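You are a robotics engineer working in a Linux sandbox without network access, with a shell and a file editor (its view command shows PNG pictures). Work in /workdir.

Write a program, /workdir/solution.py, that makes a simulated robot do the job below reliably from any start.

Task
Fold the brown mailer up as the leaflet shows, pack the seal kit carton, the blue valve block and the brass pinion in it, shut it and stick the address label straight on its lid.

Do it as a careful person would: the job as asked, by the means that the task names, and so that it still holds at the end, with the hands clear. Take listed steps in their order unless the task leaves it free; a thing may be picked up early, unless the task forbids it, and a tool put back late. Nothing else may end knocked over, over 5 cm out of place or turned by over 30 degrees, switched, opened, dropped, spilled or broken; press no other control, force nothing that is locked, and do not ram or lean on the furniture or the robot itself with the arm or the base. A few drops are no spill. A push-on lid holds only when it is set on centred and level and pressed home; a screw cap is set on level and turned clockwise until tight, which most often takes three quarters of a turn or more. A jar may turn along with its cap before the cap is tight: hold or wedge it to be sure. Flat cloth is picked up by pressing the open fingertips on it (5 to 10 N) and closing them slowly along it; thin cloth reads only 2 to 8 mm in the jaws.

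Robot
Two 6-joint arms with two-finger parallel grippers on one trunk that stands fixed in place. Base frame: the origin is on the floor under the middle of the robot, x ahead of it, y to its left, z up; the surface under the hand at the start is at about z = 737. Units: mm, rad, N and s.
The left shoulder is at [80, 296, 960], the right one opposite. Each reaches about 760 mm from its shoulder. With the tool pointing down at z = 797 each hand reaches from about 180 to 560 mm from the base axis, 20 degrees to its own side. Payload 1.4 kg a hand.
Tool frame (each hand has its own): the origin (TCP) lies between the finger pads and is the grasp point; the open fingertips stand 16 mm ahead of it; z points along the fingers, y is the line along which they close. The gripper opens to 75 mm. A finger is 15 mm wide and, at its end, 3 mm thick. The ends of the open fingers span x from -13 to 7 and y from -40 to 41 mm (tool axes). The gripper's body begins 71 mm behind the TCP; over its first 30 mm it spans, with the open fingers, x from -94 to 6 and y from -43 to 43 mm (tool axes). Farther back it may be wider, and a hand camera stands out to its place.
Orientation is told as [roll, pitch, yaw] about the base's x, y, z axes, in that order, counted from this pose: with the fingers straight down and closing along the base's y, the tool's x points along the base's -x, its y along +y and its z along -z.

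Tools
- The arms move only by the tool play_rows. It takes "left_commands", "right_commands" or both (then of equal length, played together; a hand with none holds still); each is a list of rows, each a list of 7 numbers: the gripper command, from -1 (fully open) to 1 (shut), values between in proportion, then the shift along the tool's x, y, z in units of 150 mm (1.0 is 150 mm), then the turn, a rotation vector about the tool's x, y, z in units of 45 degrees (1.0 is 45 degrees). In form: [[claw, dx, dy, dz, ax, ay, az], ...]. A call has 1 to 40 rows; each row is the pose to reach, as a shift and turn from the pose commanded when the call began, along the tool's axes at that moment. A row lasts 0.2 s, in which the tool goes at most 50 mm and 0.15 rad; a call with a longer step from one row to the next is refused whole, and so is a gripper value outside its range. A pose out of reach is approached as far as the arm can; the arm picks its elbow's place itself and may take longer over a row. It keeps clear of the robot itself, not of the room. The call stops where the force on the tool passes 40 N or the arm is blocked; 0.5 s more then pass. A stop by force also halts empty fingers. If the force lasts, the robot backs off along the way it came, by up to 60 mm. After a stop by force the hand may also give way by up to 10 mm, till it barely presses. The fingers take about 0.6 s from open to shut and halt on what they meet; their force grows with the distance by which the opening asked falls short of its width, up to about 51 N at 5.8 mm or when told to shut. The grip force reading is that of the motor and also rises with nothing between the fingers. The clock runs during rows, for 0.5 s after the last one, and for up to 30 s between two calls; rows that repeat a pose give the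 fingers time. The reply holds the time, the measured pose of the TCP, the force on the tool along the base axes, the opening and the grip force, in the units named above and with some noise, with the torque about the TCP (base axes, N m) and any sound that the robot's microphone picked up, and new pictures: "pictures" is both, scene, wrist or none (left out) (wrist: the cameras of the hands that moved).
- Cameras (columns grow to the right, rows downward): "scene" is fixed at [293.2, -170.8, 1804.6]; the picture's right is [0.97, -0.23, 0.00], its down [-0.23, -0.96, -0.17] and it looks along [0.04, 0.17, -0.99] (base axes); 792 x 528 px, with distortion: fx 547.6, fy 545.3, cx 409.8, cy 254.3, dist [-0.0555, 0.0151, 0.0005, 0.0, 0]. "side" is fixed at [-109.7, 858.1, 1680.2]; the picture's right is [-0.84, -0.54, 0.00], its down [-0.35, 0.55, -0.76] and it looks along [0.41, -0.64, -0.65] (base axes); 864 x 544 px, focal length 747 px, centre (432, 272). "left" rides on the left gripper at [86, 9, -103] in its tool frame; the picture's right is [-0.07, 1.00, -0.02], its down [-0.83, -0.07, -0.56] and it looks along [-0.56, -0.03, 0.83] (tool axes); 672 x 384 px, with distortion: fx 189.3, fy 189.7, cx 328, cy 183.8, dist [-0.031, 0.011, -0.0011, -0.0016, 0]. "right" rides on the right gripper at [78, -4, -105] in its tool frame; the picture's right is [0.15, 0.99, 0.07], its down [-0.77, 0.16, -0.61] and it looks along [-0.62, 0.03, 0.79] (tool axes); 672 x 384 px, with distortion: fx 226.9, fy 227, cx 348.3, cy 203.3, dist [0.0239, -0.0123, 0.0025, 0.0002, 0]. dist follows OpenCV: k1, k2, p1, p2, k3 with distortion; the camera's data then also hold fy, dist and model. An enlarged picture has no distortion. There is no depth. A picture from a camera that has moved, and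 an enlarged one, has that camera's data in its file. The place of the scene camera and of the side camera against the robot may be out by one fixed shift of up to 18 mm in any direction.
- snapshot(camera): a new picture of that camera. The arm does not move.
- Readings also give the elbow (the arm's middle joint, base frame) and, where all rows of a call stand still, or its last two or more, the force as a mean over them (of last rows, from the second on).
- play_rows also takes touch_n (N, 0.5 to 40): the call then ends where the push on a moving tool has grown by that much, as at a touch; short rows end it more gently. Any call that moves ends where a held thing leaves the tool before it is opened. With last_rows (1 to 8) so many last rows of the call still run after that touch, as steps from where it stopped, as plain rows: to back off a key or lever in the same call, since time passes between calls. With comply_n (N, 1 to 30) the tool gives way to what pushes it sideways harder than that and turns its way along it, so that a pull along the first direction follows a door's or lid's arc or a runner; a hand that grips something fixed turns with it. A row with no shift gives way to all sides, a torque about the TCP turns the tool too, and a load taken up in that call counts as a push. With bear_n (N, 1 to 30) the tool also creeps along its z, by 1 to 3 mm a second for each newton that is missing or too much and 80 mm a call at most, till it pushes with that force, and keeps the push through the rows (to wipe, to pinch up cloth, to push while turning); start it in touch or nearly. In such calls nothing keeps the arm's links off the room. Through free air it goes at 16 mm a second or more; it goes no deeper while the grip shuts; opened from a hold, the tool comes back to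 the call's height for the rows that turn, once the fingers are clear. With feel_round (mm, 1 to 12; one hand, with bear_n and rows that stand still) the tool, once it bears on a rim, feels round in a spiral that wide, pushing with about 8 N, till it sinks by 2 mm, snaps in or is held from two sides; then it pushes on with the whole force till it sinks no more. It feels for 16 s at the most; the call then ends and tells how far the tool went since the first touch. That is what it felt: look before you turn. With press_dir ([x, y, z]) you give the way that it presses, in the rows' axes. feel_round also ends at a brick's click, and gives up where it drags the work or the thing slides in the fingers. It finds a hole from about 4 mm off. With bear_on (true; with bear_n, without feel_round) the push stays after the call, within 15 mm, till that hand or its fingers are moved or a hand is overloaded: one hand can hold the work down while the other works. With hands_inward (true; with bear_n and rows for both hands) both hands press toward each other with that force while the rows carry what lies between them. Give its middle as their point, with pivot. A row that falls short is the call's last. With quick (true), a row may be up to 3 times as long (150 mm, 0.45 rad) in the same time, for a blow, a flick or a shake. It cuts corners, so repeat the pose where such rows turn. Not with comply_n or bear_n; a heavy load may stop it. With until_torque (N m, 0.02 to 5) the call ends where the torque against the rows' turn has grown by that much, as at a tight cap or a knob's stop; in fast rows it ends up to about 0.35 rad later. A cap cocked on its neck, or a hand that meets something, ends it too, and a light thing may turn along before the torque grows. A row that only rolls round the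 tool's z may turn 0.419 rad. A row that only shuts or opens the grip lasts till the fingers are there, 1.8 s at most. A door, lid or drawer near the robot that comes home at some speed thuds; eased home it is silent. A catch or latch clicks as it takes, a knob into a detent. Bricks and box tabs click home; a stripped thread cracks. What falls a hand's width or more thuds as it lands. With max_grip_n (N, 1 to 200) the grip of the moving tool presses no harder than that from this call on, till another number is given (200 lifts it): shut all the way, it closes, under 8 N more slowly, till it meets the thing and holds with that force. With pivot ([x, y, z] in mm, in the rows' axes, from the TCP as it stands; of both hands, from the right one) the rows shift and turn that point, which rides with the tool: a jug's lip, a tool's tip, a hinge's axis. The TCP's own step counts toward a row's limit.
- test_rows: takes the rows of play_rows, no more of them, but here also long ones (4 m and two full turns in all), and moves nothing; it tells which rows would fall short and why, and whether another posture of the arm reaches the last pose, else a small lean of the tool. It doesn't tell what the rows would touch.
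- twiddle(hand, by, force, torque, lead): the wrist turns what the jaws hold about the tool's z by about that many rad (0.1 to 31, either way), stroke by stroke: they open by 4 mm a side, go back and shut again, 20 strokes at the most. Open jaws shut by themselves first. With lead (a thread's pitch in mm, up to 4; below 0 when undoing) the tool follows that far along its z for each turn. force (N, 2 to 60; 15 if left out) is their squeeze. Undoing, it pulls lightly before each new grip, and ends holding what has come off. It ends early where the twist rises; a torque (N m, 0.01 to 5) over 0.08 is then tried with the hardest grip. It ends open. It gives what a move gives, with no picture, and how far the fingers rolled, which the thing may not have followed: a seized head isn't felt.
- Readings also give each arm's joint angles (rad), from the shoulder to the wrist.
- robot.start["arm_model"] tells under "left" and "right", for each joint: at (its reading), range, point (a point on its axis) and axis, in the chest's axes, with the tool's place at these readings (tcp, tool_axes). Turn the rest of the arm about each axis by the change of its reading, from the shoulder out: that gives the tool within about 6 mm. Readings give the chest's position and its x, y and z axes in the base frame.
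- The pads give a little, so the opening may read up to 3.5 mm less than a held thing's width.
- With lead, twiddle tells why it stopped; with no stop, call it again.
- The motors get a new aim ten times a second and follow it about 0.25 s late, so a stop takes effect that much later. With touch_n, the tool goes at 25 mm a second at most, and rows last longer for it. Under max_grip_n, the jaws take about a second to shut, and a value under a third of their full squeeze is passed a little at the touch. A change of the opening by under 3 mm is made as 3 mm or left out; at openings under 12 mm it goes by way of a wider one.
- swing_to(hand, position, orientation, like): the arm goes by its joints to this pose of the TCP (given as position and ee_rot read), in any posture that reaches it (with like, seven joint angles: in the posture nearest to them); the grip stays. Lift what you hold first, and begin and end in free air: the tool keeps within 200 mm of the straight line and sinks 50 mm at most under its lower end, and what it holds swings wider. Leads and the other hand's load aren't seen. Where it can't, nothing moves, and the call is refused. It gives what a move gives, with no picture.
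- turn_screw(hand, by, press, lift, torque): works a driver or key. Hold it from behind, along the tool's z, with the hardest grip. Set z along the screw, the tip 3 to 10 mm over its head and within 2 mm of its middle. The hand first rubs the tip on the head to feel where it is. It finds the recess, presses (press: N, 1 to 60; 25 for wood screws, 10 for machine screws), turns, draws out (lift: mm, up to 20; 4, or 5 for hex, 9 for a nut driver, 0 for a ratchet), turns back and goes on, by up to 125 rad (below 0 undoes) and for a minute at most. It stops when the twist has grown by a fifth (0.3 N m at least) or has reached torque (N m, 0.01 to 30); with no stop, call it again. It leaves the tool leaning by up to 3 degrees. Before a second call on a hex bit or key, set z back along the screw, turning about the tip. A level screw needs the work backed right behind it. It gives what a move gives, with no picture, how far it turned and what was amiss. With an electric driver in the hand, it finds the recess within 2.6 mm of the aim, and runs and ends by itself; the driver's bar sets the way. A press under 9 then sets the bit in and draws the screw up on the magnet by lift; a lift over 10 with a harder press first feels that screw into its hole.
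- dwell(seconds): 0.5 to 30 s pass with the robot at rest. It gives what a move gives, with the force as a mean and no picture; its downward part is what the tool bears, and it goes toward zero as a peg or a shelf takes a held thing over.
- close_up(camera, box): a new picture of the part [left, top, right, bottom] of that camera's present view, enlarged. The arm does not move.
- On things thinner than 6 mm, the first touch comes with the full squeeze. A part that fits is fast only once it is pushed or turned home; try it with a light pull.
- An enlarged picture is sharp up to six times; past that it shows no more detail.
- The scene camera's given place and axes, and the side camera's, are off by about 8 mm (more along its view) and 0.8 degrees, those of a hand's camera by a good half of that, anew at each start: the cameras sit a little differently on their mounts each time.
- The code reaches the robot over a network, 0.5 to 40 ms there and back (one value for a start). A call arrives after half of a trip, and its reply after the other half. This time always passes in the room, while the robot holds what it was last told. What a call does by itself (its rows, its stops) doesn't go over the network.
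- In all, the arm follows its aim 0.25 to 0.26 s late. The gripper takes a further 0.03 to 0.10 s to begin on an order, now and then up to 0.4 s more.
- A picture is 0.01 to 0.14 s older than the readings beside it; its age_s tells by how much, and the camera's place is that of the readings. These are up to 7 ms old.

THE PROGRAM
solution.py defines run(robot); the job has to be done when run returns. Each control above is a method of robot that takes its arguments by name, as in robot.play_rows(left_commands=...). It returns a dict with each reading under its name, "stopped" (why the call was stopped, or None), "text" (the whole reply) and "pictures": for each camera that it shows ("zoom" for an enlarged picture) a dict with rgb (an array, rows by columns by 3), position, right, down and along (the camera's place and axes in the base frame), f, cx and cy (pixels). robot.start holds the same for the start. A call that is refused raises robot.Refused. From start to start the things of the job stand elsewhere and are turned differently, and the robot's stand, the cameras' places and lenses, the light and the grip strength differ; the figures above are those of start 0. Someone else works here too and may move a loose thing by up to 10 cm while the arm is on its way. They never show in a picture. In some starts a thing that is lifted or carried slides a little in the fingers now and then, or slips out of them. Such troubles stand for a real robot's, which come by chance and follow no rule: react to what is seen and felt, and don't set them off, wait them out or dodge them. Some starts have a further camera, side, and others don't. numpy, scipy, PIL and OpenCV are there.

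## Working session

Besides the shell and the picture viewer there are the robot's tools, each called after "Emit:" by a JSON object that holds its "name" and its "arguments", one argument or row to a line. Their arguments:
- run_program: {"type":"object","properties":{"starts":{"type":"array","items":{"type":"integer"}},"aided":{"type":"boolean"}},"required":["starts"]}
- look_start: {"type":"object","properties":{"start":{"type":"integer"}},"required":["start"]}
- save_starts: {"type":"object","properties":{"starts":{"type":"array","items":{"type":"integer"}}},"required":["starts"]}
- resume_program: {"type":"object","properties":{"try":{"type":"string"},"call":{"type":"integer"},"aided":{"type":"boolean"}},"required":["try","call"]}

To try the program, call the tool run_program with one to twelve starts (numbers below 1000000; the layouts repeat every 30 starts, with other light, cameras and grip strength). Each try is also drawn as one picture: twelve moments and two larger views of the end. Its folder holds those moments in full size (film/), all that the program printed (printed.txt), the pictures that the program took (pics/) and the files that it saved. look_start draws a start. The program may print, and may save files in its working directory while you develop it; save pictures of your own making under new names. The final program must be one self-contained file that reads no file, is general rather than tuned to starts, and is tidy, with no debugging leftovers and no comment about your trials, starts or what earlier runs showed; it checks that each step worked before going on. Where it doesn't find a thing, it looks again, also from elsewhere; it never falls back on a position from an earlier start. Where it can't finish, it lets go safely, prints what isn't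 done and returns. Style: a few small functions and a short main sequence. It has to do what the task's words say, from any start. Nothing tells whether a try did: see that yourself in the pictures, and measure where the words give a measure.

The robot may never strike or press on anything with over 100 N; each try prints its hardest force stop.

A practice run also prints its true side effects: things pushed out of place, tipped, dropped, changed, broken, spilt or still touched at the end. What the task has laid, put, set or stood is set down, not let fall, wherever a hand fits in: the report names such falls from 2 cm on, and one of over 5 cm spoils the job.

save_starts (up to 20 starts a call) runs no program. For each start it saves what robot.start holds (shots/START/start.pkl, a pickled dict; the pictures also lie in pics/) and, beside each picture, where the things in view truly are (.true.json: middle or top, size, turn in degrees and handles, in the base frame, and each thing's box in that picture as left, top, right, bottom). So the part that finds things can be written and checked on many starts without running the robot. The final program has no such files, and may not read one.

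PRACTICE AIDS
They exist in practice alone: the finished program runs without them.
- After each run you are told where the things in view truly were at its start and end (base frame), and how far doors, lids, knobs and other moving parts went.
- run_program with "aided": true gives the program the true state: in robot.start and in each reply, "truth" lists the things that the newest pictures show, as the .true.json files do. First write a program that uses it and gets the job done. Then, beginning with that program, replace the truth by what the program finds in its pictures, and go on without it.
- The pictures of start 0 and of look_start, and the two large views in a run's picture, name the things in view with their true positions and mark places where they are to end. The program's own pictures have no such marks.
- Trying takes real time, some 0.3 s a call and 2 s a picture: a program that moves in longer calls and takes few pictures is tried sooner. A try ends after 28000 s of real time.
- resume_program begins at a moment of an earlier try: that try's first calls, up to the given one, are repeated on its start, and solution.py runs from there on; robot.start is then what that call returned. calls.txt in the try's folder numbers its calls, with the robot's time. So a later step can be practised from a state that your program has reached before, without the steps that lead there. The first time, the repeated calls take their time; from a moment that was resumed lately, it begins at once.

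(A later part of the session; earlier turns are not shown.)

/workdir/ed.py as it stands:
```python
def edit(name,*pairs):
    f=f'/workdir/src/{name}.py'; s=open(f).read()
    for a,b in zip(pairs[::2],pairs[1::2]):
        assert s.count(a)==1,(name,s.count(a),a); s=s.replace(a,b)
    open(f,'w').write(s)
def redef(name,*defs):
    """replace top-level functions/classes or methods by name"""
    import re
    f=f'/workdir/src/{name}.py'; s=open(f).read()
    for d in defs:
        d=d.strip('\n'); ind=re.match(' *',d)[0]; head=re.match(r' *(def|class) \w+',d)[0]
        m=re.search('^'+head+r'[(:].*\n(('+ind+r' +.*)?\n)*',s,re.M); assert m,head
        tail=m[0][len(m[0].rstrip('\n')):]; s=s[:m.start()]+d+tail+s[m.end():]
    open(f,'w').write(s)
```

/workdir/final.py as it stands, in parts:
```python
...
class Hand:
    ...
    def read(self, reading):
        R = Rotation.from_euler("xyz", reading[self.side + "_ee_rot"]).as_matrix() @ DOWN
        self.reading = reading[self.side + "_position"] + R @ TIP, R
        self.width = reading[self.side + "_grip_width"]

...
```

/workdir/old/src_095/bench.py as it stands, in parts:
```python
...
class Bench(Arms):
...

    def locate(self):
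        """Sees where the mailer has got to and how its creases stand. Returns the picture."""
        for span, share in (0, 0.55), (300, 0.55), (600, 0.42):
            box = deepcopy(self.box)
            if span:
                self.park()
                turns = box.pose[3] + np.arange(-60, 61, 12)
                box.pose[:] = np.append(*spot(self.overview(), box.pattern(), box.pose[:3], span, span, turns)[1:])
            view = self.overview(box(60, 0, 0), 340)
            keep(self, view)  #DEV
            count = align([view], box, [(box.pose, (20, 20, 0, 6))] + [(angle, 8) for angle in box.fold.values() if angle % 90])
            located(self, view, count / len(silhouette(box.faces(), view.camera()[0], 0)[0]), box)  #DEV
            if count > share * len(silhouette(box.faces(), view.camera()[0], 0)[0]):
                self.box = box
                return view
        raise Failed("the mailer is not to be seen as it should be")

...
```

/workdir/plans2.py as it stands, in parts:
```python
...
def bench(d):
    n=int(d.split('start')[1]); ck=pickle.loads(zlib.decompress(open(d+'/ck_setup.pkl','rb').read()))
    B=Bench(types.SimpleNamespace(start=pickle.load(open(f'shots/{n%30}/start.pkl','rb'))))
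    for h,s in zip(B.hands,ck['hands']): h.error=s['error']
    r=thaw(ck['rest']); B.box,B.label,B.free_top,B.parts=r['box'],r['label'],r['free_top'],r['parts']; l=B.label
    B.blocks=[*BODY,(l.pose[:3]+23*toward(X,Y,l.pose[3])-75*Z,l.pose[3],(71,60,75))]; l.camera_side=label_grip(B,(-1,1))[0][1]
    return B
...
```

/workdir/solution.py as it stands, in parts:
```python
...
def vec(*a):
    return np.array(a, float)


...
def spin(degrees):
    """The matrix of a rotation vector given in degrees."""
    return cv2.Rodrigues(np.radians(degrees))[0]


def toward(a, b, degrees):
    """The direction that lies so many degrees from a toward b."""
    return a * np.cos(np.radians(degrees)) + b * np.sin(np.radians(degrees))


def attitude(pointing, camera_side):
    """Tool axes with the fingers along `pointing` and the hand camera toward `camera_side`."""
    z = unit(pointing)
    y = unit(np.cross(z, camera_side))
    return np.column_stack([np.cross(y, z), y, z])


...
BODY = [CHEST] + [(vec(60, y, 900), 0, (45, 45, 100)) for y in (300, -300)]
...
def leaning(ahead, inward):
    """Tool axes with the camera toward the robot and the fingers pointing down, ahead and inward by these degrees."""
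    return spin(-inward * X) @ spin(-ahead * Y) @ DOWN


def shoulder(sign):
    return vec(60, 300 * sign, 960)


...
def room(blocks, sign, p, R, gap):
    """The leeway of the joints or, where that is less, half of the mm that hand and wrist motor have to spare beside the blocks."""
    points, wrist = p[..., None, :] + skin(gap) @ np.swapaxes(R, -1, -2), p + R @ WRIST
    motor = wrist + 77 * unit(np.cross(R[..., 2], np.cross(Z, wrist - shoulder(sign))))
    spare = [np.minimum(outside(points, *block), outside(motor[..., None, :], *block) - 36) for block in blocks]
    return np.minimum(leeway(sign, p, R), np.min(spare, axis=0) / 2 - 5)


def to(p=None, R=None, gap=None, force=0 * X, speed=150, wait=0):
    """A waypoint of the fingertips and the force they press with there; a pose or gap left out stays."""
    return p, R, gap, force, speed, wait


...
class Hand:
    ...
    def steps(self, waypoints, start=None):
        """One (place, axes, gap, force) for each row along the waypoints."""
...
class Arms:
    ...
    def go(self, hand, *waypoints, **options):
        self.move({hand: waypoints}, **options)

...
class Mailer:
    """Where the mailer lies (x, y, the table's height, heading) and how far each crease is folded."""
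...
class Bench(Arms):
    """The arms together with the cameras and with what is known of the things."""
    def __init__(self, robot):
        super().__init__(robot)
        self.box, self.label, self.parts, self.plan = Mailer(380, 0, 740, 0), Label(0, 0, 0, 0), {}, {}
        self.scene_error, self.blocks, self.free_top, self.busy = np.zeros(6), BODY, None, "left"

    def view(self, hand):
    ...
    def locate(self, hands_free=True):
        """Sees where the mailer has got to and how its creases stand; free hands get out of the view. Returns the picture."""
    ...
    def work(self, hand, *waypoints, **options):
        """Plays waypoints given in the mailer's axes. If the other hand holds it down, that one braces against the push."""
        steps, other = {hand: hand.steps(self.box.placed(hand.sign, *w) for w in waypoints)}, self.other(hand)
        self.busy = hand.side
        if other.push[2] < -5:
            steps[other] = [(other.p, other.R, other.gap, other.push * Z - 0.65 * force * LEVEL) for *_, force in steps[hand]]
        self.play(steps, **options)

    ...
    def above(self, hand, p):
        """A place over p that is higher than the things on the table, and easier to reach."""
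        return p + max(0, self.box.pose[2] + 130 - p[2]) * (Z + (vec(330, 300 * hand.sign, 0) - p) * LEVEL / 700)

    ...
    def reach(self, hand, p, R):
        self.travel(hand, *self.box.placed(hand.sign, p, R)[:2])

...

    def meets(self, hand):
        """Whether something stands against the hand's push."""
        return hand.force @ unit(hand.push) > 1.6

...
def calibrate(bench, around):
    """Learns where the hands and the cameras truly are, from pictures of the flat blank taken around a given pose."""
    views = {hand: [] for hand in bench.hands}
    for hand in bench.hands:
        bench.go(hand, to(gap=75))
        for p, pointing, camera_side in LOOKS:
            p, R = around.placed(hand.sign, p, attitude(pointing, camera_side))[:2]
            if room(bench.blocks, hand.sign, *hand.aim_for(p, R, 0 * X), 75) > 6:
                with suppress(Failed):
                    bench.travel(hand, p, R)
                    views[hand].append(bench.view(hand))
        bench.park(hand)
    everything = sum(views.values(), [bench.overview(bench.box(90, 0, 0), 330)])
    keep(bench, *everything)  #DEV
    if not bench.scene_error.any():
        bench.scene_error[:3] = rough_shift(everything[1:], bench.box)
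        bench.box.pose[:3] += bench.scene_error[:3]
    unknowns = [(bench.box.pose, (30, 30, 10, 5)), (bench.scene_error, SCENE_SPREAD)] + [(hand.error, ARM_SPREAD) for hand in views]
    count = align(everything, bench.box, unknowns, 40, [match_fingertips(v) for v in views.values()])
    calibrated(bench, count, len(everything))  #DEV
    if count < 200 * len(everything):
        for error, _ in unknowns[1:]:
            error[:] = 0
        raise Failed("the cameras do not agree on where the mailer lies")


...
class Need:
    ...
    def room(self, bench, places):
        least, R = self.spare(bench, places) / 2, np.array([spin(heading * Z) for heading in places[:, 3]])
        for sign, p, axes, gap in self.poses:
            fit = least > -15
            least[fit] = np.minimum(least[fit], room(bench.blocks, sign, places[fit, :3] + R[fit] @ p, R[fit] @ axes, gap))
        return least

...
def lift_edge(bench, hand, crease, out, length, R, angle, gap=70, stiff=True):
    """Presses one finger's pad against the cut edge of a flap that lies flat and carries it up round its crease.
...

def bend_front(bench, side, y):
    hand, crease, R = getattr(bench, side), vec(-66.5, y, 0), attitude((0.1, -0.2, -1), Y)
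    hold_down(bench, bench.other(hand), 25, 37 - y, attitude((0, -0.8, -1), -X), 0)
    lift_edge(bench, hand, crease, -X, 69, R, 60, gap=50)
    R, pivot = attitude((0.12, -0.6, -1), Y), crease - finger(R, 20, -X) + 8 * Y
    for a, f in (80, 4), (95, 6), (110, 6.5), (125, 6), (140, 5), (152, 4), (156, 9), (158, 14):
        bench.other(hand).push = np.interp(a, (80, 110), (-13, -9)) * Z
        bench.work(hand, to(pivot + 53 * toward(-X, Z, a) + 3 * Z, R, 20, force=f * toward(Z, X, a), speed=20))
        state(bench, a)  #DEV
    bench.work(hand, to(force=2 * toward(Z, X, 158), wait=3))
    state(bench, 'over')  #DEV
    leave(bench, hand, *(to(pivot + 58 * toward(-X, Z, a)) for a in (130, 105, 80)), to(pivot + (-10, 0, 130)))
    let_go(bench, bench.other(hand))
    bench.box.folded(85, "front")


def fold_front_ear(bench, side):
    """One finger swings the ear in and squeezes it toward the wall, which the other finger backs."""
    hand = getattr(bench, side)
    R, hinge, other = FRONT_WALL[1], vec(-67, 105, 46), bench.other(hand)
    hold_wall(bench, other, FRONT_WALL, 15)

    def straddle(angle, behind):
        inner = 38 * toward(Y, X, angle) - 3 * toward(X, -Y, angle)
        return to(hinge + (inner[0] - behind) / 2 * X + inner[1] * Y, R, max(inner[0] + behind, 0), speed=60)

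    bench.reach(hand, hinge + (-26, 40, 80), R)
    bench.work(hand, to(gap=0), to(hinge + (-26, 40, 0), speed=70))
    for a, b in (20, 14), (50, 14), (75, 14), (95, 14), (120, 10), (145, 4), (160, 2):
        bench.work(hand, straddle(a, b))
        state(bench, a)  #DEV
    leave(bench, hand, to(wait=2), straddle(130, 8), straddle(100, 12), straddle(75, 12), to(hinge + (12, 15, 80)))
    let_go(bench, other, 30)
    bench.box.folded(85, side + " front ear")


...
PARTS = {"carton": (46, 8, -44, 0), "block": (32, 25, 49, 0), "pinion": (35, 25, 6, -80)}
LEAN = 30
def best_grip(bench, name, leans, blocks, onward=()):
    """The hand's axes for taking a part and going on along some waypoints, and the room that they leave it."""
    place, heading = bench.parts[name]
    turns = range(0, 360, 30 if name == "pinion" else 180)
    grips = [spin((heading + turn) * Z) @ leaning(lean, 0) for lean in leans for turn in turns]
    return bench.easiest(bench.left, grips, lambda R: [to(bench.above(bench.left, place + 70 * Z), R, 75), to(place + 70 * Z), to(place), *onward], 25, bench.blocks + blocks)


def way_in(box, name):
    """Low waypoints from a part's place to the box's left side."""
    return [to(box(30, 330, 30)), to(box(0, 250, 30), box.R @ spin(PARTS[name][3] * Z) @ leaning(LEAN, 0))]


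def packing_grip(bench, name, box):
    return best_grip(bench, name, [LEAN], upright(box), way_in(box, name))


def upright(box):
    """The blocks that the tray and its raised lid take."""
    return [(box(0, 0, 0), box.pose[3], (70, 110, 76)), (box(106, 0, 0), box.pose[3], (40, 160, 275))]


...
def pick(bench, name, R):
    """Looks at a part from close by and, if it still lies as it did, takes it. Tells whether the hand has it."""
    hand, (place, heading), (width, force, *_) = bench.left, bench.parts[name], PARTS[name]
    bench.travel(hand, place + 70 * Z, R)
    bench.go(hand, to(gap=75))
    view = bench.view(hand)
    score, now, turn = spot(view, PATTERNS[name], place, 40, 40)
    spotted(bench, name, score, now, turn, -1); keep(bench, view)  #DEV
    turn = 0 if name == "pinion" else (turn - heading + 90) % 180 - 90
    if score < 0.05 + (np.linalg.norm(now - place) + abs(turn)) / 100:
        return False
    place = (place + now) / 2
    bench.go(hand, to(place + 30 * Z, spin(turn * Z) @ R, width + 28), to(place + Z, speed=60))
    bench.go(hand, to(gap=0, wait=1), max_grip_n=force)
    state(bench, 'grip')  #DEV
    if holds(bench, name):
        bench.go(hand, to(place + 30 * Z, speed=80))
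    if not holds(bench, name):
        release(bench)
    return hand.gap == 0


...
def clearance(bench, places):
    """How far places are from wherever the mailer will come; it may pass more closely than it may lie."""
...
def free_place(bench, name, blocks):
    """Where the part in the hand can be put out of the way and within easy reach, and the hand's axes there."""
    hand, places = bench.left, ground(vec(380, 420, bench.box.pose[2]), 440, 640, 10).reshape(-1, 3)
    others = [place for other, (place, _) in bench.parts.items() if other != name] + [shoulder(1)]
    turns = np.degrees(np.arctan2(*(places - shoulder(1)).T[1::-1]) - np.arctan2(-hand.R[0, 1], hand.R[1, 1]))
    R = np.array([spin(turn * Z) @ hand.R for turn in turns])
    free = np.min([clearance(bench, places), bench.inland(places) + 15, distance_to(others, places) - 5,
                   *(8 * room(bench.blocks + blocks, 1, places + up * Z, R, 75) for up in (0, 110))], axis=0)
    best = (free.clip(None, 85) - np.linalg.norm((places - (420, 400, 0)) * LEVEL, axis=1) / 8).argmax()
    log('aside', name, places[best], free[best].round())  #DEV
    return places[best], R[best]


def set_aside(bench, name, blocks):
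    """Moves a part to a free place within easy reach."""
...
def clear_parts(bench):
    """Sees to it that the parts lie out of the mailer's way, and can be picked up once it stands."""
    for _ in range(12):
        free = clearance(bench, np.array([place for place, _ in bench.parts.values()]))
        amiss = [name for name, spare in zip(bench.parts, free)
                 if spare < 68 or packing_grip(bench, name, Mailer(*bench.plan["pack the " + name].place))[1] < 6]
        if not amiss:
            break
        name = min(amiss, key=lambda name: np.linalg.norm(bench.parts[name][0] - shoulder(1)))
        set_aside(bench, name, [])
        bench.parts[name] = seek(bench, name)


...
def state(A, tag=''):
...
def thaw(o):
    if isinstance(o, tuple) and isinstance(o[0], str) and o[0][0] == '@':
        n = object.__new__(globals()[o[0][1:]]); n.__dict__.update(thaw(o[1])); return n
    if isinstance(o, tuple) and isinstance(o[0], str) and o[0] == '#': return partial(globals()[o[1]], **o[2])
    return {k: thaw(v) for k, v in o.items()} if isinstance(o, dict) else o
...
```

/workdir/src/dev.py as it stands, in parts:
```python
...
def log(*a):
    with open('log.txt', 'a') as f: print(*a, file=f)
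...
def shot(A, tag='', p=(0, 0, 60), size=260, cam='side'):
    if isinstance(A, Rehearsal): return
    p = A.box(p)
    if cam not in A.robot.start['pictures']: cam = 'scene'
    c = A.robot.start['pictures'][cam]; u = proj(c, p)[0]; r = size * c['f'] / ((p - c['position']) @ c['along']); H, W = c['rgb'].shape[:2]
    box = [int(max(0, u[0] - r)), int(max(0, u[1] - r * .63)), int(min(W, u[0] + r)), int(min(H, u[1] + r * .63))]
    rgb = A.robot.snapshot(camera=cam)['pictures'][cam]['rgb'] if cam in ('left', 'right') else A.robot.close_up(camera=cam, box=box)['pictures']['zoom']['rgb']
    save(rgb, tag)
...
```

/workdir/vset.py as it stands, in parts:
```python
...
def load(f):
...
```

```bash
cd /workdir; python3 - <<'E'
import pickle,cv2,glob,re,numpy as np
d=pickle.load(open('runs/102_start240/k36.pkl','rb')); cv2.imwrite('pics/m.png',d['views'][0][0]['rgb'][:,:,::-1])
rows=[]
for f in sorted(glob.glob('runs/09[4-9]*/log.txt')+glob.glob('runs/10*/log.txt')):
    for m in re.finditer(r'(carton|block|pinion) (\S+) n(-?\d) .* err \[ *(\S+) +(\S+) *\] (\S+)',open(f).read()):
        rows.append((float(m[2]),m[1],int(m[3]),round(np.hypot(float(m[4]),float(m[5]))),m[6],f.split('/')[1]))
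print('close',[r for r in sorted(rows) if r[2]<0 and r[5]!='102_start240'][:14])
print('close far',[r for r in sorted(rows) if r[2]<0 and r[3]>7 and r[5]!='102_start240'])
print('scene',[r for r in sorted(rows) if r[2]>0][:8])
print('scene far',[r for r in sorted(rows) if r[2]>0 and r[3]>8])
E
```

```text
close [(0.09, 'carton', -1, 109, '-45', '098_start780007'), (0.21, 'carton', -1, 0, '0', '102_start243'), (0.25, 'block', -1, 41, '15', '098_start222'), (0.25, 'pinion', -1, 6, '77', '098_start223'), (0.3, 'carton', -1, 6, '1', '098_start226'), (0.35, 'carton', -1, 5, '-3', '102_start245'), (0.37, 'pinion', -1, 8, '-70', '098_start217'), (0.39, 'pinion', -1, 7, '10', '094_start201'), (0.41, 'carton', -1, 10, '1', '094_start98'), (0.42, 'pinion', -1, 2, '84', '102_start250'), (0.43, 'carton', -1, 1, '-2', '094_start119'), (0.43, 'carton', -1, 6, '-1', '098_start230'), (0.43, 'pinion', -1, 2, '-37', '094_start119'), (0.44, 'carton', -1, 7, '-1', '094_start110')]
close far [(0.09, 'carton', -1, 109, '-45', '098_start780007'), (0.25, 'block', -1, 41, '15', '098_start222'), (0.37, 'pinion', -1, 8, '-70', '098_start217'), (0.41, 'carton', -1, 10, '1', '094_start98'), (0.51, 'pinion', -1, 8, '-49', '098_start222'), (0.55, 'block', -1, 9, '-1', '098_start222'), (0.55, 'carton', -1, 8, '1', '094_start150'), (0.59, 'carton', -1, 9, '-2', '098_start227'), (0.6, 'block', -1, 8, '2', '094_start110'), (0.61, 'block', -1, 8, '1', '094_start113'), (0.61, 'block', -1, 10, '0', '094_start117'), (0.65, 'carton', -1, 9, '-1', '098_start217'), (0.65, 'carton', -1, 9, '0', '099_start217'), (0.71, 'carton', -1, 8, '-1', '098_start225'), (0.78, 'block', -1, 9, '-1', '102_start269')]
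scene [(0.49, 'carton', 1, 5, '3', '098_start780007'), (0.5, 'pinion', 1, 3, '-21', '094_start119'), (0.52, 'pinion', 1, 3, '-38', '102_start269'), (0.53, 'pinion', 1, 2, '-30', '102_start240'), (0.54, 'pinion', 1, 6, '-53', '102_start269'), (0.55, 'carton', 1, 3, '-3', '102_start245'), (0.55, 'pinion', 1, 3, '80', '102_start250'), (0.55, 'pinion', 1, 4, '-23', '094_start150')]
scene far []
```

View /workdir/pics/m.png

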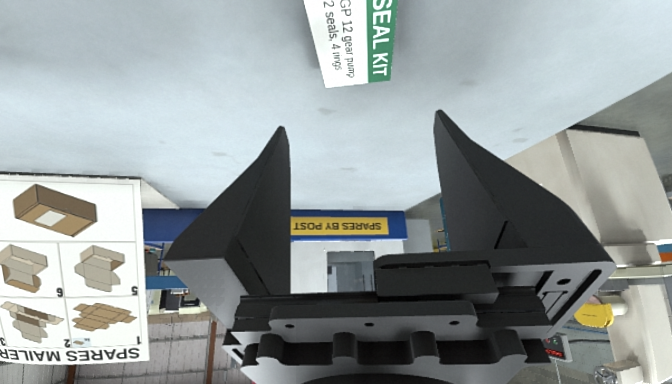

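```bash
cd /workdir; for r in 102_start242 098_start229 094_start98 090_start106; do ./lg $r rollL rollR | sed -n '1p;/^\[level/,/ loc /p' | cut -c1-200; done; sed -n 1,60p src/model.py
```

```text
#### 102_start242
[level] 508 l=(9,55,78 e 1,3,-0 w0 F0.1,0.0,-2.2 N3) box=368,43,745,-1,0 LBE=89 LOW=85 LWT=86
[in] 513 l=(23,92,21 e 2,5,1 w28 F0.6,0.5,-2.7 N2) r=(29,-115,40 e -1,8,-1 w2 F0.3,0.8,-7.1 N7) box=389,44,745,-10,0 LIW=80 LOW=89 LWT=84 RBE=86
[sq] 515 l=(17,102,23 e 11,3,9 w8 F-0.1,0.9,3.2 N4) r=(31,-111,41 e -3,5,-2 w2 F-0.4,0.4,-6.6 N7) box=386,46,745,-8,0 LFE=90 LIW=112 LWT=68
[22] 519 l=(22,103,17 e 6,2,3 w12 F4.0,0.4,-12.3 N13) r=(29,-111,40 e -1,5,-1 w3 F-0.2,0.3,-6.7 N6) box=389,49,745,-10,0 LIW=108
[tip] 522 l=(19,105,23 e 9,-0,9 w8 F-2.0,0.6,4.7 N3) r=(30,-109,40 e -3,3,-2 w2 F-0.8,-0.2,-5.7 N6) box=387,50,747,-9,1 LIW=111
[28] 526 l=(25,105,18 e 3,0,2 w13 F3.0,0.3,-10.9 N10) r=(29,-110,39 e -1,3,0 w3 F-0.7,-0.1,-5.6 N6) box=390,50,745,-10,0 LIW=107 RBE=84
[tip] 529 l=(18,106,22 e 10,-1,10 w8 F-2.0,0.7,5.3 N3) r=(33,-109,40 e -2,3,1 w2 F-2.3,-0.3,-4.3 N4) box=385,51,746,-8,1 LIW=111 RBE=87
[28] 533 l=(23,106,18 e 5,-1,2 w12 F4.2,0,-12.8 N11) r=(31,-109,39 e 0,3,2 w3 F-1.3,-0.3,-4.7 N3) box=388,51,745,-9,0 LIW=109 RBE=85
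[tip] 536 l=(17,106,21 e 11,-1,11 w8 F-1.8,0.6,4.9 N0) r=(34,-108,41 e 0,2,2 w2 F-2.3,-0.3,-4.3 N7) box=384,51,747,-7,2 LIW=112 RBE=87
[28] 541 l=(21,106,15 e 7,-1,5 w10 F3.2,0.1,-11.1 N9) r=(29,-110,38 e 5,4,6 w3 F-0.6,-0.5,-4.0 N4) box=387,51,745,-9,0 LIW=94 LWT=87 RBE=85 heard: click, click
 loc k23 0.86 [396. 54. -8.] err [0.2 0.3 0.5] F=88 B=88 L=-0 RFE=85 RBE=87
#### 098_start229
[level] 500 l=(9,52,80 e 1,7,-2 w0 F0.3,0.4,-2.9 N5) box=360,124,737,-2,0 LBE=90 LFE=90 LIW=25 LOW=90 LWT=66
[in] 506 l=(24,94,23 e 1,3,-1 w28 F1.1,0.0,-4.2 N5) r=(28,-114,39 e -1,8,-0 w2 F0.8,1.0,-6.5 N7) box=381,122,737,-10,0 LIW=95 LWT=69 RBE=85
[sq] 507 l=(15,103,22 e 13,2,10 w8 F-0.7,0.5,3.8 N4) r=(28,-111,39 e -0,4,-0 w2 F0.6,0.5,-6.2 N7) box=376,123,737,-8,0 LIW=112
[22] 511 l=(21,105,23 e 7,0,-3 w9 F10.2,-1.2,-24.2 N26) box=381,124,737,-10,0 LWT=67
[tip] 514 l=(20,103,25 e 8,2,7 w9 F-1.4,0.6,3.9 N4)
[28] 518 l=(24,105,17 e 4,-0,3 w10 F3.2,-0.5,-11.7 N10) r=(28,-112,37 e -1,5,1 w3 F0.0,0.4,-5.5 N7) box=383,124,737,-10,0 LIW=104 LWT=76
[tip] 521 l=(16,105,22 e 12,-0,10 w8 F-1.5,0.5,5.6 N5) r=(32,-109,40 e -1,3,2 w2 F-1.1,0.1,-5.0 N9) box=378,126,739,-8,1 RBE=87
[28] 525 l=(23,106,17 e 5,-1,3 w10 F3.0,-0.7,-11.8 N11) box=380,127,737,-9,0 LIW=98 LWT=82 RBE=85 heard: click, click
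 loc k24 0.79 [376. 136. -8.] err [1.9 -0. 0.1] F=88 B=89 L=-0 RFE=85 RBE=86
#### 094_start98
[level] 440 l=(11,51,81 e -1,7,-3 w0 F-0.1,1.1,-2.9 N6) box=354,136,741,-2,0 LBE=90 LFE=90 LIW=22 LOW=90 LWT=67
[in] 446 l=(23,92,22 e 2,5,0 w28 F1.6,0.9,-4.2 N3) r=(28,-113,40 e -0,7,-2 w2 F0.4,0.4,-7.3 N8) box=370,136,741,-9,0 LIW=91 LWT=71 RBE=86
[sq] 447 l=(17,101,23 e 11,4,9 w9 F0.0,0.0,3.4 N4) r=(29,-111,41 e -1,4,-2 w2 F0.1,0,-6.9 N6) box=366,137,741,-7,0 LIW=106 LWT=74
[22] 451 l=(26,102,22 e 2,3,-2 w9 F5.8,1.3,-16.7 N16) box=370,139,741,-8,0
[tip] 454 l=(24,103,26 e 4,2,6 w9 F-4.7,0.3,7.6 N4) box=367,138,743,-7,1
[28] 458 l=(30,101,23 e -2,4,-3 w9 F3.8,1.4,-12.9 N9) box=371,139,741,-8,0 LIW=104 LWT=77
[tip] 461 l=(22,104,26 e 6,1,6 w8 F-1.3,0.3,3.4 N4) r=(32,-109,41 e -1,2,0 w2 F-1.8,-0.3,-5.6 N7) box=365,139,743,-6,2
[28] 465 l=(27,103,17 e 1,2,3 w10 F0,0.9,-7.1 N13) r=(29,-109,39 e 2,3,3 w3 F-0.5,-0.4,-5.4 N5) box=368,140,741,-7,0 LIW=95 LWT=85 heard: click, click
 loc k21 0.75 [379. 138. -6.] err [-1.1 0.7 -0.2] F=89 B=90 L=-1 RFE=85 RBE=85
#### 090_start106
[level] 476 l=(12,51,82 e -2,8,-4 w0 F0.4,0.3,-3.4 N3) box=369,122,749,-4,0 LBE=90 LFE=90 LIW=24 LOW=90 LWT=66 L=-2 RBE=94
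NOTE 23 23 stopped in row 23 (left hand): the held thing left the tool; the commanded pose is now the measured one
[in] 483 l=(27,96,23 e -2,1,-1 w28 F0.0,-0.2,-2.5 N3) r=(29,-112,38 e -1,6,0 w2 F0.0,0.8,-6.0 N7) box=395,125,749,-15,0 LIW=87 LWT=77 RBE=84
[sq] 484 l=(18,103,24 e 10,2,8 w9 F-0.1,0.2,2.3 N1) box=390,124,749,-13,0 LIW=112 LWT=68 RBE=87
[22] 488 l=(24,104,18 e 4,1,2 w10 F4.1,0,-13.4 N13) box=393,125,749,-14,0 LIW=102 LWT=78 RBE=85
[28] 495 r=(29,-110,37 e -1,4,1 w3 F-0.2,0.1,-5.2 N6) box=391,127,749,-13,0
[28] 501 l=(23,105,20 e 5,0,-0 w9 F5.2,0.1,-15.8 N15) box=389,127,749,-12,0
[31] 508 r=(28,-109,37 e -0,2,2 w3 F-0.1,0,-5.1 N8)
[31] 515 l=(25,105,18 e 3,-0,2 w9 F2.9,0.0,-11.8 N16) box=387,128,749,-11,0 LIW=98 LWT=82 RBE=87 heard: click, click
 loc k24 0.82 [381. 132. -12.] err [0.9 -0. 0.7] F=88 B=92 L=-0 RFE=85 RBE=87


# ---------------------------------------------------------------- the mailer

def blank():
    """The panels of the flat blank: name -> (parent, the way it lies from its crease, crease, outline).
    x runs from the middle of the floor toward the lid, y to the left."""
    def across(*half):
        return np.array(half + tuple((x, -y) for x, y in half[::-1]))

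    def along(*half):
        return np.array(half + tuple((-x, y) for x, y in half[::-1]))

    panels = {"floor": (None, X, 0, across((-66.5, 108.3), (66.5, 108.3))),
              "front": ("floor", -X, 66.5, across((-138.4, 105), (-66.5, 105))),
              "back": ("floor", X, 66.5, across((66.5, 105), (139.4, 105))),
              "lid": ("back", X, 139.4, across((139.4, 97), (268.5, 97))),
              "tuck": ("lid", X, 268.5, across((268.5, 92.3), (315.6, 92.3), (329.7, 85.8), (335.6, 72.5)))}
    ear = np.array([(69.5, 105), (69.5, 166.6), (120.8, 166.6), (134.3, 141.5), (136.7, 105)])
    wing = np.array([(141.5, 97), (146.6, 114.9), (157, 130.4), (175.8, 147), (196.7, 160.3), (239.6, 160.3), (262, 97)])
    for side, s in ("left", 1), ("right", -1):
        panels[side + " front ear"] = "front", s * Y, 105, ear * (-1, s)
        panels[side + " back ear"] = "back", s * Y, 105, ear * (1, s)
        panels[side + " wing"] = "lid", s * Y, 97, wing * (1, s)
        panels[side + " outer"] = "floor", s * Y, 108.3, along((67.4, 108.3), (67.4, 181.3)) * (1, s)
        panels[side + " top"] = side + " outer", s * Y, 181.3, along((63.6, 181.3), (63.4, 188)) * (1, s)
        panels[side + " inner"] = side + " top", s * Y, 188, along((63.4, 188), (60.5, 258.4)) * (1, s)
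    return panels


PANELS = blank()


class Mailer:
    """Where the mailer lies (x, y, the table's height, heading) and how far each crease is folded."""
    thickness = 2

    def __init__(self, *pose):
        self.pose = vec(*pose)
        self.fold = {name: np.zeros(1) for name in PANELS}

    @property
    def R(self):
        return spin(self.pose[3] * Z)

    def __call__(self, *p):
        """From the mailer's axes to the robot's."""
        return self.pose[:3] + np.squeeze(p) @ self.R.T

    def local(self, p):
        return (p - self.pose[:3]) @ self.R

    def placed(self, sign, p, R, gap=None, force=0 * X, *rest):
        """Takes a waypoint from the mailer's axes, with y counted toward the hand's own side, to the robot's."""
        mirror = vec(1, sign, 1)
        axes = self.R * mirror
        return (None if p is None else self(p * mirror), None if R is None else axes @ R * mirror, gap, axes @ force, *rest)

    def folded(self, degrees, *names):
        for name in names:
```

```bash
cd /workdir; cat > /tmp/e.py <<'E'
exec(open('/workdir/ed.py').read())
edit('fold', """def bend_front(bench, side, y):
    hand, crease, R = getattr(bench, side), vec(-66.5, y, 0), attitude((0.1, -0.2, -1), Y)
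""", """def bend_over(bench, hand, y):
    crease, R, angle = vec(-66.5, y, 0), attitude((0.1, -0.2, -1), Y), bench.box.fold["front"][0]
""", """    lift_edge(bench, hand, crease, -X, 69, R, 60, gap=50)
""", """    if angle < 45:
        lift_edge(bench, hand, crease, -X, 69, R, 60, gap=50)
    else:
        wall = crease + 56 * toward(-X, Z, angle - 5)
        bench.reach(hand, wall + 75 * Z, R)
        bench.work(hand, to(gap=50), to(wall, speed=80))
        state(bench, 'again')  #DEV
""", """def fold_front_ear(""", '''def bend_front(bench, side, y):
    """Bends the front wall over till it stays upright, or its ears would stand too high for the side walls."""
    for _ in range(3):
        if bench.box.fold["front"] < 82.5:
            bend_over(bench, getattr(bench, side), y)
            bench.locate()


def fold_front_ear(''')
edit('bench', """    def meets(self, hand):
        return True
""", """    def locate(self):
        pass

    def meets(self, hand):
        return True
""", """self.scene_error, self.blocks, self.free_top, self.busy = np.zeros(6), BODY, None, "left"
""", """self.scene_error, self.blocks, self.free_top, self.busy, self.doubted = np.zeros(6), BODY, None, "left", 0 * X
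""")
edit('pack', '''takes it. Tells whether the hand has it."""''', '''takes it. Tells whether the hand has it.
    Where the close look leaves a doubt, it is taken only once it has been sought anew and found in the same place."""''',
"""    bench.go(hand, to(gap=75))
    view = bench.view(hand)
""", """    bench.go(hand, to(place + 42 * Z, gap=75))
    view = bench.view(hand)
""", """/ 100:
        return False
""", """/ 100:
        last, bench.doubted, now, turn = bench.doubted, place, place, 0
        if np.linalg.norm(place - last) > 6:
            return False
""", """    turns = np.degrees(np.arctan2(*(places - shoulder(1)).T[1::-1]) - np.arctan2(-hand.R[0, 1], hand.R[1, 1]))
    R = np.array([spin(turn * Z) @ hand.R for turn in turns])
""", """    turns = np.array([spin(turn * Z) for turn in np.degrees(np.arctan2(*(places - shoulder(1)).T[1::-1]))])
    R, packing = turns @ spin(np.degrees(np.arctan2(*hand.R[:2, 1])) * Z) @ hand.R, turns @ leaning(LEAN, 0)
""", """places + up * Z, R, 75) for up in (0, 110))]""", """places + up * Z, axes, 75) for up in (0, 110) for axes in (R, packing))]""",
"""    for _ in range(12):
        free = clearance(bench, np.array([place for place, _ in bench.parts.values()]))
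        amiss = [name for name, spare in zip(bench.parts, free)
                 if spare < 68 or packing_grip(bench, name, Mailer(*bench.plan["pack the " + name].place))[1] < 6]
""", """    tries = 5 * list(PARTS)
    while True:
        free = clearance(bench, np.array([place for place, _ in bench.parts.values()]))
        amiss = [name for name, spare in zip(bench.parts, free) if name in tries
                 and (spare < 68 or packing_grip(bench, name, Mailer(*bench.plan["pack the " + name].place))[1] < 6)]
""", """        set_aside(bench, name, [])
""", """        tries.remove(name)
        set_aside(bench, name, [])
""")
E
python3 /tmp/e.py; ./mk; cat > /tmp/fp.py <<'E'
import types
exec(open('/workdir/solution.py').read())
def log(*a): print(*a)
ck=pickle.loads(zlib.decompress(open('runs/102_start240/ck_front.pkl','rb').read()))
B=Bench(types.SimpleNamespace(start=pickle.load(open('shots/0/start.pkl','rb'))))
for h,s in zip(B.hands,ck['hands']): h.__dict__.update(s)
B.__dict__.update(thaw(ck['rest'])); print(B.parts)
box=Mailer(*B.plan['pack the block'].place); R,sp=packing_grip(B,'block',box); print(sp)
place=B.parts['block'][0]; h=B.left
W=[to(B.above(h, place + 70 * Z), R, 75), to(place + 70 * Z), to(place), *way_in(box,'block')]
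print([round(float(room(B.blocks+upright(box),1,p,R_,g))) for p,R_,g,f in h.steps(W,W[0][:4])])
h.R=best_grip(B,'block',(LEAN,15,0,40,-12),[])[0]; print(h.R[:,2]*100)
p,R=free_place(B,'block',[]); print(R*100); B.parts['block']=p,np.degrees(np.arctan2(p[1]-300,p[0]-60)); print(packing_grip(B,'block',box)[1])
E
python3 /tmp/fp.py
```

```text
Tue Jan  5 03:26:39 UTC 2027
{'carton': (array([487. , 423. , 739.2]), np.int64(16)), 'block': (array([309.5, 425.5, 739.2]), np.int64(28)), 'pinion': (array([399.5, 432.5, 739.2]), np.int64(26))}
-2.440692504481177
[24, 13, 2, -1, -1, -1, 11, 24, 34, 40, 46, 42, 34, 30, 25, 19, 8]
[   0.    0. -100.]
aside block [330. 490. 738.] 85.0
[[ -81.8  -57.5    0. ]
 [ -57.5   81.8    0. ]
 [   0.     0.  -100. ]]
8.25
```

```bash
cd /workdir; ./mk from=102_start249:bend stop=shut
```

```text
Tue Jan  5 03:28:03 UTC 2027
resume 102_start249 call 145
```

Emit:
{"name": "resume_program", "arguments": {
  "try": "102_start249",
  "call": 145,
  "aided": true
}}

```text
start 249: the program ran to its end; ended at 675 s after 249 calls; force stops 0; side effects: none; picture: runs/103_start249/film.png
truly, at the start (base frame, mm): brown mailer middle [391.0, 168.0, 736.0], turned -84.0 degrees; seal kit carton middle [582.0, 532.0, 742.0], turned 62.0 degrees; brown mailer inside top [395.0, 168.0, 737.0], turned -84.0 degrees; blue valve block middle [465.0, 682.0, 742.0], turned -157.0 degrees; brass pinion middle [289.0, 579.0, 742.0], turned 176.0 degrees; address label middle [687.0, -192.0, 809.0], turned -45.0 degrees; brown mailer right front ear middle [304.0, 23.0, 736.0], turned to -0.0 degrees (shut 90.0, open 0.0); brown mailer right outer wall middle [406.0, 24.0, 736.0], turned to -0.0 degrees (shut 90.0, open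 0.0); brown mailer front wall middle [289.0, 157.0, 736.0], turned to 0.0 degrees (shut 90.0, open 0.0); brown mailer right wall top middle [410.0, -16.0, 736.0], turned to 0.0 degrees (shut 90.0, open 0.0); brown mailer right inner wall middle [414.0, -55.0, 736.0], turned to 0.0 degrees (shut 90.0, open 0.0); brown mailer left inner wall middle [368.0, 391.0, 736.0], turned to 0.0 degrees (shut 90.0, open 0.0); brown mailer left wall top middle [372.0, 352.0, 736.0], turned to 0.0 degrees (shut 90.0, open 0.0); brown mailer left front ear middle [276.0, 292.0, 736.0], turned to -0.0 degrees (shut 90.0, open 0.0); brown mailer left outer wall middle [376.0, 312.0, 736.0], turned to 0.0 degrees (shut 90.0, open 0.0); brown mailer right back ear middle [506.0, 44.0, 736.0], turned to 0.0 degrees (shut 90.0, open 0.0)
truly, at the end (base frame, mm): brown mailer middle [447.0, 2.0, 736.0], turned -94.0 degrees; seal kit carton middle [448.0, -42.0, 745.0], turned -4.0 degrees; brown mailer inside top [451.0, 2.0, 737.0], turned -94.0 degrees; blue valve block middle [449.0, 52.0, 745.0], turned 174.0 degrees; brass pinion middle [433.0, 21.0, 745.0], turned 92.0 degrees; address label middle [687.0, -192.0, 809.0], turned -45.0 degrees; brown mailer left lid wing middle [524.0, 122.0, 874.0], turned to 0.0 degrees (shut 90.0, open 0.0); brown mailer left wall top middle [454.0, 107.0, 809.0], turned to 81.3 degrees (shut 90.0, open 0.0); brown mailer left front ear middle [417.0, 110.0, 771.0], turned to 89.6 degrees (shut 90.0, open 0.0); brown mailer left outer wall middle [454.0, 111.0, 772.0], turned to 89.7 degrees (shut 90.0, open 0.0); brown mailer left inner wall middle [453.0, 104.0, 774.0], turned to 98.1 degrees (shut 90.0, open 0.0); brown mailer left back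 ear middle [490.0, 105.0, 771.0], turned to 89.6 degrees (shut 90.0, open 0.0); brown mailer lid middle [516.0, -2.0, 874.0], turned to -1.3 degrees (shut 90.0, open 0.0); brown mailer tuck flap middle [520.0, -2.0, 971.0], turned to -0.7 degrees (shut 90.0, open 0.0); brown mailer front wall middle [380.0, 7.0, 772.0], turned to 89.0 degrees (shut 90.0, open 0.0); brown mailer back wall middle [514.0, -2.0, 772.0], turned to 89.4 degrees (shut 90.0, open 0.0)
truly, parts that move: brown mailer right front ear turns from 90 (shut) to 0 (open) degrees: -0 at the start, -31.7 to 157.6 on the way, 89.6 at the end; brown mailer right outer wall turns from 90 (shut) to 0 (open) degrees: -0 at the start, -5.8 to 90.1 on the way, 89.7 at the end; brown mailer front wall turns from 90 (shut) to 0 (open) degrees: 0 at the start, 0 to 148.4 on the way, 89 at the end; brown mailer right wall top turns from 90 (shut) to 0 (open) degrees: 0 at the start, -1.2 to 99.1 on the way, 83.1 at the end; brown mailer right inner wall turns from 90 (shut) to 0 (open) degrees: 0 at the start, -0.7 to 109 on the way, 96.3 at the end; brown mailer left inner wall turns from 90 (shut) to 0 (open) degrees: 0 at the start, -1 to 105.3 on the way, 98.1 at the end; brown mailer left wall top turns from 90 (shut) to 0 (open) degrees: 0 at the start, -1.7 to 99.3 on the way, 81.3 at the end; brown mailer left front ear turns from 90 (shut) to 0 (open) degrees: -0 at the start, -31.8 to 159 on the way, 89.6 at the end
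```

```bash
cd /workdir; ./sm 103; ./lg 103_start249 bend earL | sed -n '/^\[158/,$p' | cut -c1-160; grep ' n-1 ' runs/103_start249/log.txt
cat > exp/fine.py <<'E'

_src = open(__file__).read() if False else None
_work = Bench.work
def work(self, hand, *w, **o):
    if len(w) == 8 and not isinstance(self, Rehearsal) and w[0][3] is not None and w[0][3][2] == -2.5:
        for i, each in enumerate(w):
            _work(self, hand, each, **o); state(self, f'tips{i}')
            if i > 1: shot(self, f'tips{i}', (10, 100, 80), 190)
    else: _work(self, hand, *w, **o)
Bench.work = work
E
./mk exp/fine.py from=102_start242:rollL stop=rollR
```

```text
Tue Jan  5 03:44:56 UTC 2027
# runs/103_start249: == shut call 392, drags 1, lifts 6, presses 2
NOTE 16 17 stopped in row 16 (right hand): the held thing left the tool; the commanded pose is now the measured one
RETRY Failed(Refused('it found no way there; nothing moved')) carry_out:1687 bend_front:1120 bend_over:1101 reach:709 travel:704 swing:253 swing:251
[158] 249 l=(28,-1,0 e -3,-4,3 w0 F-2.8,-1.1,-9.0 N10) r=(-23,-49,32 e 16,-1,-8 w21 F8.8,3.1,-19.4 N22)
NOTE 16 17 stopped in row 16 (right hand): the held thing left the tool; the commanded pose is now the measured one
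[over] 254 l=(31,-0,-0 e -6,-5,3 w0 F-0.1,-1.2,-8.5 N10) r=(-12,-53,22 e 4,3,2 w20 F1.2,0.6,-2.1 N3) box=429,100,736,-2,0 FW=84 LFE=8 LOW=0
 loc k2 0.86 [417. 100. -2.] err [0.4 0.1 0.4] F=64
[hold] 267 l=(27,-1,-3 e -2,-4,6 w0 F1.4,-0.3,-17.0 N17) r=(-102,-219,159 e -3,-1,1 w20 F-3.0,-0.3,2.2 N1) FW=63
RETRY Failed(Refused('it found no way there; nothing moved')) carry_out:1687 bend_front:1120 bend_over:1101 reach:709 travel:704 swing:253 swing:251
[exc] 269 r=(-102,-483,202 e 2,-0,1 w20 F0,0.3,0.7 N1)

 loc k3 0.73 [417. 101. -2.] err [0.4 0.3 0.3] F=8
 route (408,101,-4) (398,100,-6) (389,100,-8) (380,100,-10)
[drag] 291 l=(-15,135,0 e 3,-1,3 w0 F-1.6,-0.9,-7.0 N9) r=(-53,-143,2 e -8,1,1 w0 F-3.3,-0.3,-7.4 N10) box=403,98,736,-5,0
[drag] 292 l=(-17,134,0 e 14,-2,3 w0 F-1.1,-1.1,-6.9 N8) r=(-62,-143,1 e -5,2,2 w0 F-3.3,-0.2,-7.3 N7) box=399,97,736,-6,0
 loc k4 0.73 [387. 98. -6.] err [0.5 0.3 0.6] F=9
[hold] 310 l=(27,-1,-3 e -2,-4,6 w0 F1.5,-0.3,-17.2 N15) r=(-319,-676,222 e -1,3,1 w14 F-0.1,0.2,0.4 N2)
[edge] 318 l=(22,-4,-3 e 3,-1,6 w0 F-2.7,0.7,-16.6 N16) r=(-116,-53,-11 e 5,11,-1 w49 F7.4,1.9,-5.2 N10) FW=81
[lift] 320 l=(24,-3,-3 e 1,-2,6 w0 F-1.8,0.4,-16.8 N15) r=(-79,-49,47 e 3,7,15 w50 F4.2,-0.7,1.1 N7) FW=102
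[80] 321 r=(-64,-51,55 e -2,1,1 w20 F3.3,0.2,1.4 N7)
[95] 323 l=(24,-4,1 e 1,-1,2 w0 F-2.7,-0.1,-10.7 N9) r=(-46,-52,58 e -6,2,-1 w20 F4.8,0.1,-0.5 N6) FW=118 LOW=-3
[110] 324 l=(22,-3,0 e 3,-2,3 w0 F-2.8,-0.2,-8.7 N8) r=(-19,-51,60 e -19,1,-6 w20 F2.9,0.3,-2.0 N5) FW=122 LFE=2 LOW=0
[125] 325 r=(-10,-51,53 e -16,1,-5 w20 F2.5,0.4,-3.5 N4) FW=132 LFE=0
[140] 327 r=(-6,-50,48 e -10,0,-10 w20 F3.2,2.3,-7.5 N12) FW=138 LFE=-4 RFE=-4
[152] 328 l=(24,-2,-0 e 1,-3,3 w0 F-0.3,-0.5,-8.6 N8) r=(-4,-44,43 e -6,-6,-14 w20 F3.1,2.1,-8.6 N11) FW=142 LFE=-15 RFE=-14
[156] 328 r=(-2,-44,40 e -6,-6,-14 w20 F5.1,2.4,-13.2 N13) FW=145 LFE=-22 RFE=-21
[158] 329 r=(-1,-44,36 e -7,-6,-12 w20 F6.5,2.1,-17.0 N17) FW=148 LFE=-31 RFE=-31
[over] 333 r=(-1,-42,39 e -6,-8,-15 w20 F2.1,2.4,-7.1 N8)
 loc k5 0.85 [388. 98. -5.] err [0.9 0.2 0.2] F=85
 loc k6 0.85 [388. 98. -5.] err [1. 0.1 0.2] F=85
 stray 0
== earL call 216
  carton 0.67 n-1 [578. 539.] 62 err [6.4 7.5] 0
  block 0.72 n-1 [458. 689.] 24 err [1.9 6.8] 1
  pinion 0.59 n-1 [282. 580.] -4 err [ 3.1 -0.4] 0
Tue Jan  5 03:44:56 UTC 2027
resume 102_start242 call 269
```

```bash
cd /workdir; ./lg 103_start249 bend earL | sed -n '1,/^\[158/p' | cut -c1-160; cat > /tmp/st2.py <<'E'
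import glob,re,collections
rows=[]
for f in sorted(glob.glob('runs/08[6-9]*/log.txt')+glob.glob('runs/09*/log.txt')+glob.glob('runs/10[0-2]*/log.txt')):
    t=open(f).read(); S=dict((m.split()[0],m) for m in re.split(r'^== ',t,flags=re.M)[1:])
    if 'bend' not in S or 'earL' not in S or 'setup' not in S: continue
    b=S['bend']; fw=[int(x) for x in re.findall(r'FW=(-?\d+)',b)]; locs=re.findall(r'loc k\d+ \S+ \[ *(\S+) +(\S+) +(\S+)\].*F=(-?\d+)',b)
    way=re.findall(r'-?\d+[abcd]\b',S['setup'])[1]
    mv=[round(float(locs[-1][i])-float(locs[-2][i])) for i in range(3)]
    lift=re.findall(r'\[lift.*FW=(\d+)',b)
    rows.append((way[-1],float(locs[-2][1]),locs[-2][0],locs[-2][2],mv,max(fw or [0]),lift[:1],f.split('/')[1][9:]))
for r in sorted(rows): print(*r)
E
python3 /tmp/st2.py | tr -d "'" | paste - - | column -t -s$'\t'
```

```text
#### 103_start249
== bend call 145
 loc k1 0.82 [379. 104. -9.] err [0.3 -0.3 0.8] F=6
[hold] 232 l=(26,-2,-2 e -1,-3,5 w0 F1.6,-0.1,-17.0 N17) r=(-38,-229,159 e -1,-1,1 w60 F-0.4,-0.6,1.2 N2) box=391,104,736,-9,0 FW=6 LFE=8
[edge] 238 l=(23,-3,-3 e 2,-2,6 w0 F-2.7,0.5,-16.8 N17) r=(-108,-43,1 e -3,1,-0 w50 F6.1,0.6,-3.2 N6) FW=3
[lift] 239 l=(26,-1,-2 e -1,-4,5 w0 F-1.7,-0.5,-17.4 N14) r=(-85,-49,43 e 10,7,17 w50 F5.7,-1.0,1.4 N8) box=396,103,736,-6,0 FW=39
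[80] 241 l=(29,-0,-1 e -4,-5,4 w0 F-1.7,-0.7,-12.4 N13) r=(-71,-50,58 e 6,-0,-1 w21 F5.4,1.5,-1.3 N6) box=402,101,736,-4,0 FW=61
[95] 242 r=(-41,-49,64 e -11,-1,-7 w21 F5.1,1.4,-2.7 N5) FW=87
[110] 243 r=(-25,-48,63 e -14,-2,-9 w21 F4.7,0.7,-4.0 N8) FW=103
[125] 245 l=(28,-1,1 e -3,-4,2 w0 F-2.6,-1.1,-9.1 N11) r=(-18,-48,53 e -8,-2,-6 w20 F4.3,0.7,-4.8 N8) FW=113 LOW=-2
[140] 246 r=(-21,-48,42 e 5,-2,-4 w21 F4.5,1.0,-6.0 N12) FW=116 LWT=2
[152] 248 l=(30,-0,1 e -5,-5,2 w0 F-0.6,-1.4,-9.1 N8) r=(-24,-47,36 e 14,-3,-7 w20 F5.2,2.4,-9.0 N7) FW=114 LFE=6
[156] 248 r=(-24,-48,34 e 16,-2,-9 w21 F7.2,3.2,-14.7 N13)
[158] 249 l=(28,-1,0 e -3,-4,3 w0 F-2.8,-1.1,-9.0 N10) r=(-23,-49,32 e 16,-1,-8 w21 F8.8,3.1,-19.4 N22)bash: column: command not found
```

```bash
cd /workdir; python3 /tmp/st2.py | tr -d "'[],." | paste -d'|' - - - 
```

```text
a -410 381 11 1 1 1 149 55 25|a -390 387 13 1 0 1 150 56 25|a -290 423 -12 2 -2 1 149 49 20
a -260 423 -11 1 -1 0 149 51 86|a -230 392 4 1 0 1 149 54 230|a -220 401 4 1 -1 1 150 53 110
a -210 422 -8 2 -1 1 148 50 86|a -60 420 12 1 0 1 148 59 100|a -30 389 -2 1 -1 1 152 51 29
a -30 393 -13 3 -2 1 148 48 243|a -20 388 5 2 -1 2 148 50 241|a -20 390 -4 3 0 1 149 50 108
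a -20 401 3 2 0 0 150 51 250|a -10 394 -3 2 -1 1 148 51 228|a -10 395 -7 1 -1 0 148 51 94
a -10 396 -6 1 -1 0 149 51 94|a -00 394 -13 2 -1 1 145 46 93|a 10 392 -4 1 -1 1 149 51 18
a 10 393 2 0 0 1 149 55 244|a 10 418 -8 3 -2 1 149 49 95|a 20 409 -8 3 -2 1 149 49 245
a 110 383 -7 1 -1 1 150 50 269|a 190 391 -6 1 -1 1 149 52 101|a 200 394 -7 2 -2 1 149 52 251
a 200 430 -1 2 0 0 148 56 26|a 230 378 -8 1 -1 1 151 47 112|a 400 391 -5 3 -1 1 145 45 113
a 420 393 -5 2 -2 1 147 49 23|a 640 391 -5 2 -1 1 148 50 223|a 780 390 -6 2 -1 1 147 45 0
a 790 389 -6 6 -2 3 147 44 240|a 830 387 -8 10 -2 4 143 40 103|a 880 401 11 9 3 4 146 48 99
a 1050 379 -8 11 -3 4 135 39 249|a 1440 392 8 4 -2 2 146 52 28|a 1670 386 11 9 -1 4 143 47 98
a 1680 386 11 3 -1 2 146 51 98|a 1830 385 9 6 -1 4 138 47 38|a 1840 381 10 3 0 1 143 50 98
a 1870 381 9 3 -1 1 144 49 218|a 2200 358 21 5 0 2 144 47 106|a 2200 360 21 5 0 2 145 46 226
a 2220 382 14 7 -1 3 144 46 229|b -240 380 10 6 3 -4 144 47 91|b 530 371 -13 2 0 0 150 57 119
c -210 367 11 2 0 0 149 56 117|c -200 370 10 2 0 1 149 55 27|c 220 363 23 3 0 1 148 53 225
c 220 363 24 3 -1 1 148 54 105|c 1780 368 11 2 -1 2 147 54 19|c 1780 369 10 5 -1 4 144 49 109
d -210 363 -24 2 -1 -1 148 59 107|d -70 359 -17 4 -1 -2 148 54 217|d 40 359 -16 3 0 -2 149 55 227
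d 60 354 -20 3 0 -1 150 55 780007|d 200 369 -9 1 0 -1 149 56 22|d 310 366 -19 2 1 -1 149 56 118
d 380 374 -9 3 0 -2 150 57 150|d 400 364 -15 3 0 -1 149 58 102|d 410 361 -14 3 0 -1 150 57 222
d 410 372 -9 1 0 -1 150 55 224|d 560 351 -22 2 0 -1 149 58 242|d 600 339 -29 2 1 -3 148 58 92
d 640 370 -9 2 0 0 150 58 104|d 710 374 -17 2 0 -1 149 58 268|d 800 339 -20 2 0 -1 149 57 234
d 800 350 -24 3 0 -2 148 57 114|d 820 359 -18 3 0 -2 149 58 96|d 970 318 -24 3 1 -3 150 58 201
d 980 319 -24 3 1 -3 149 57 201||
```

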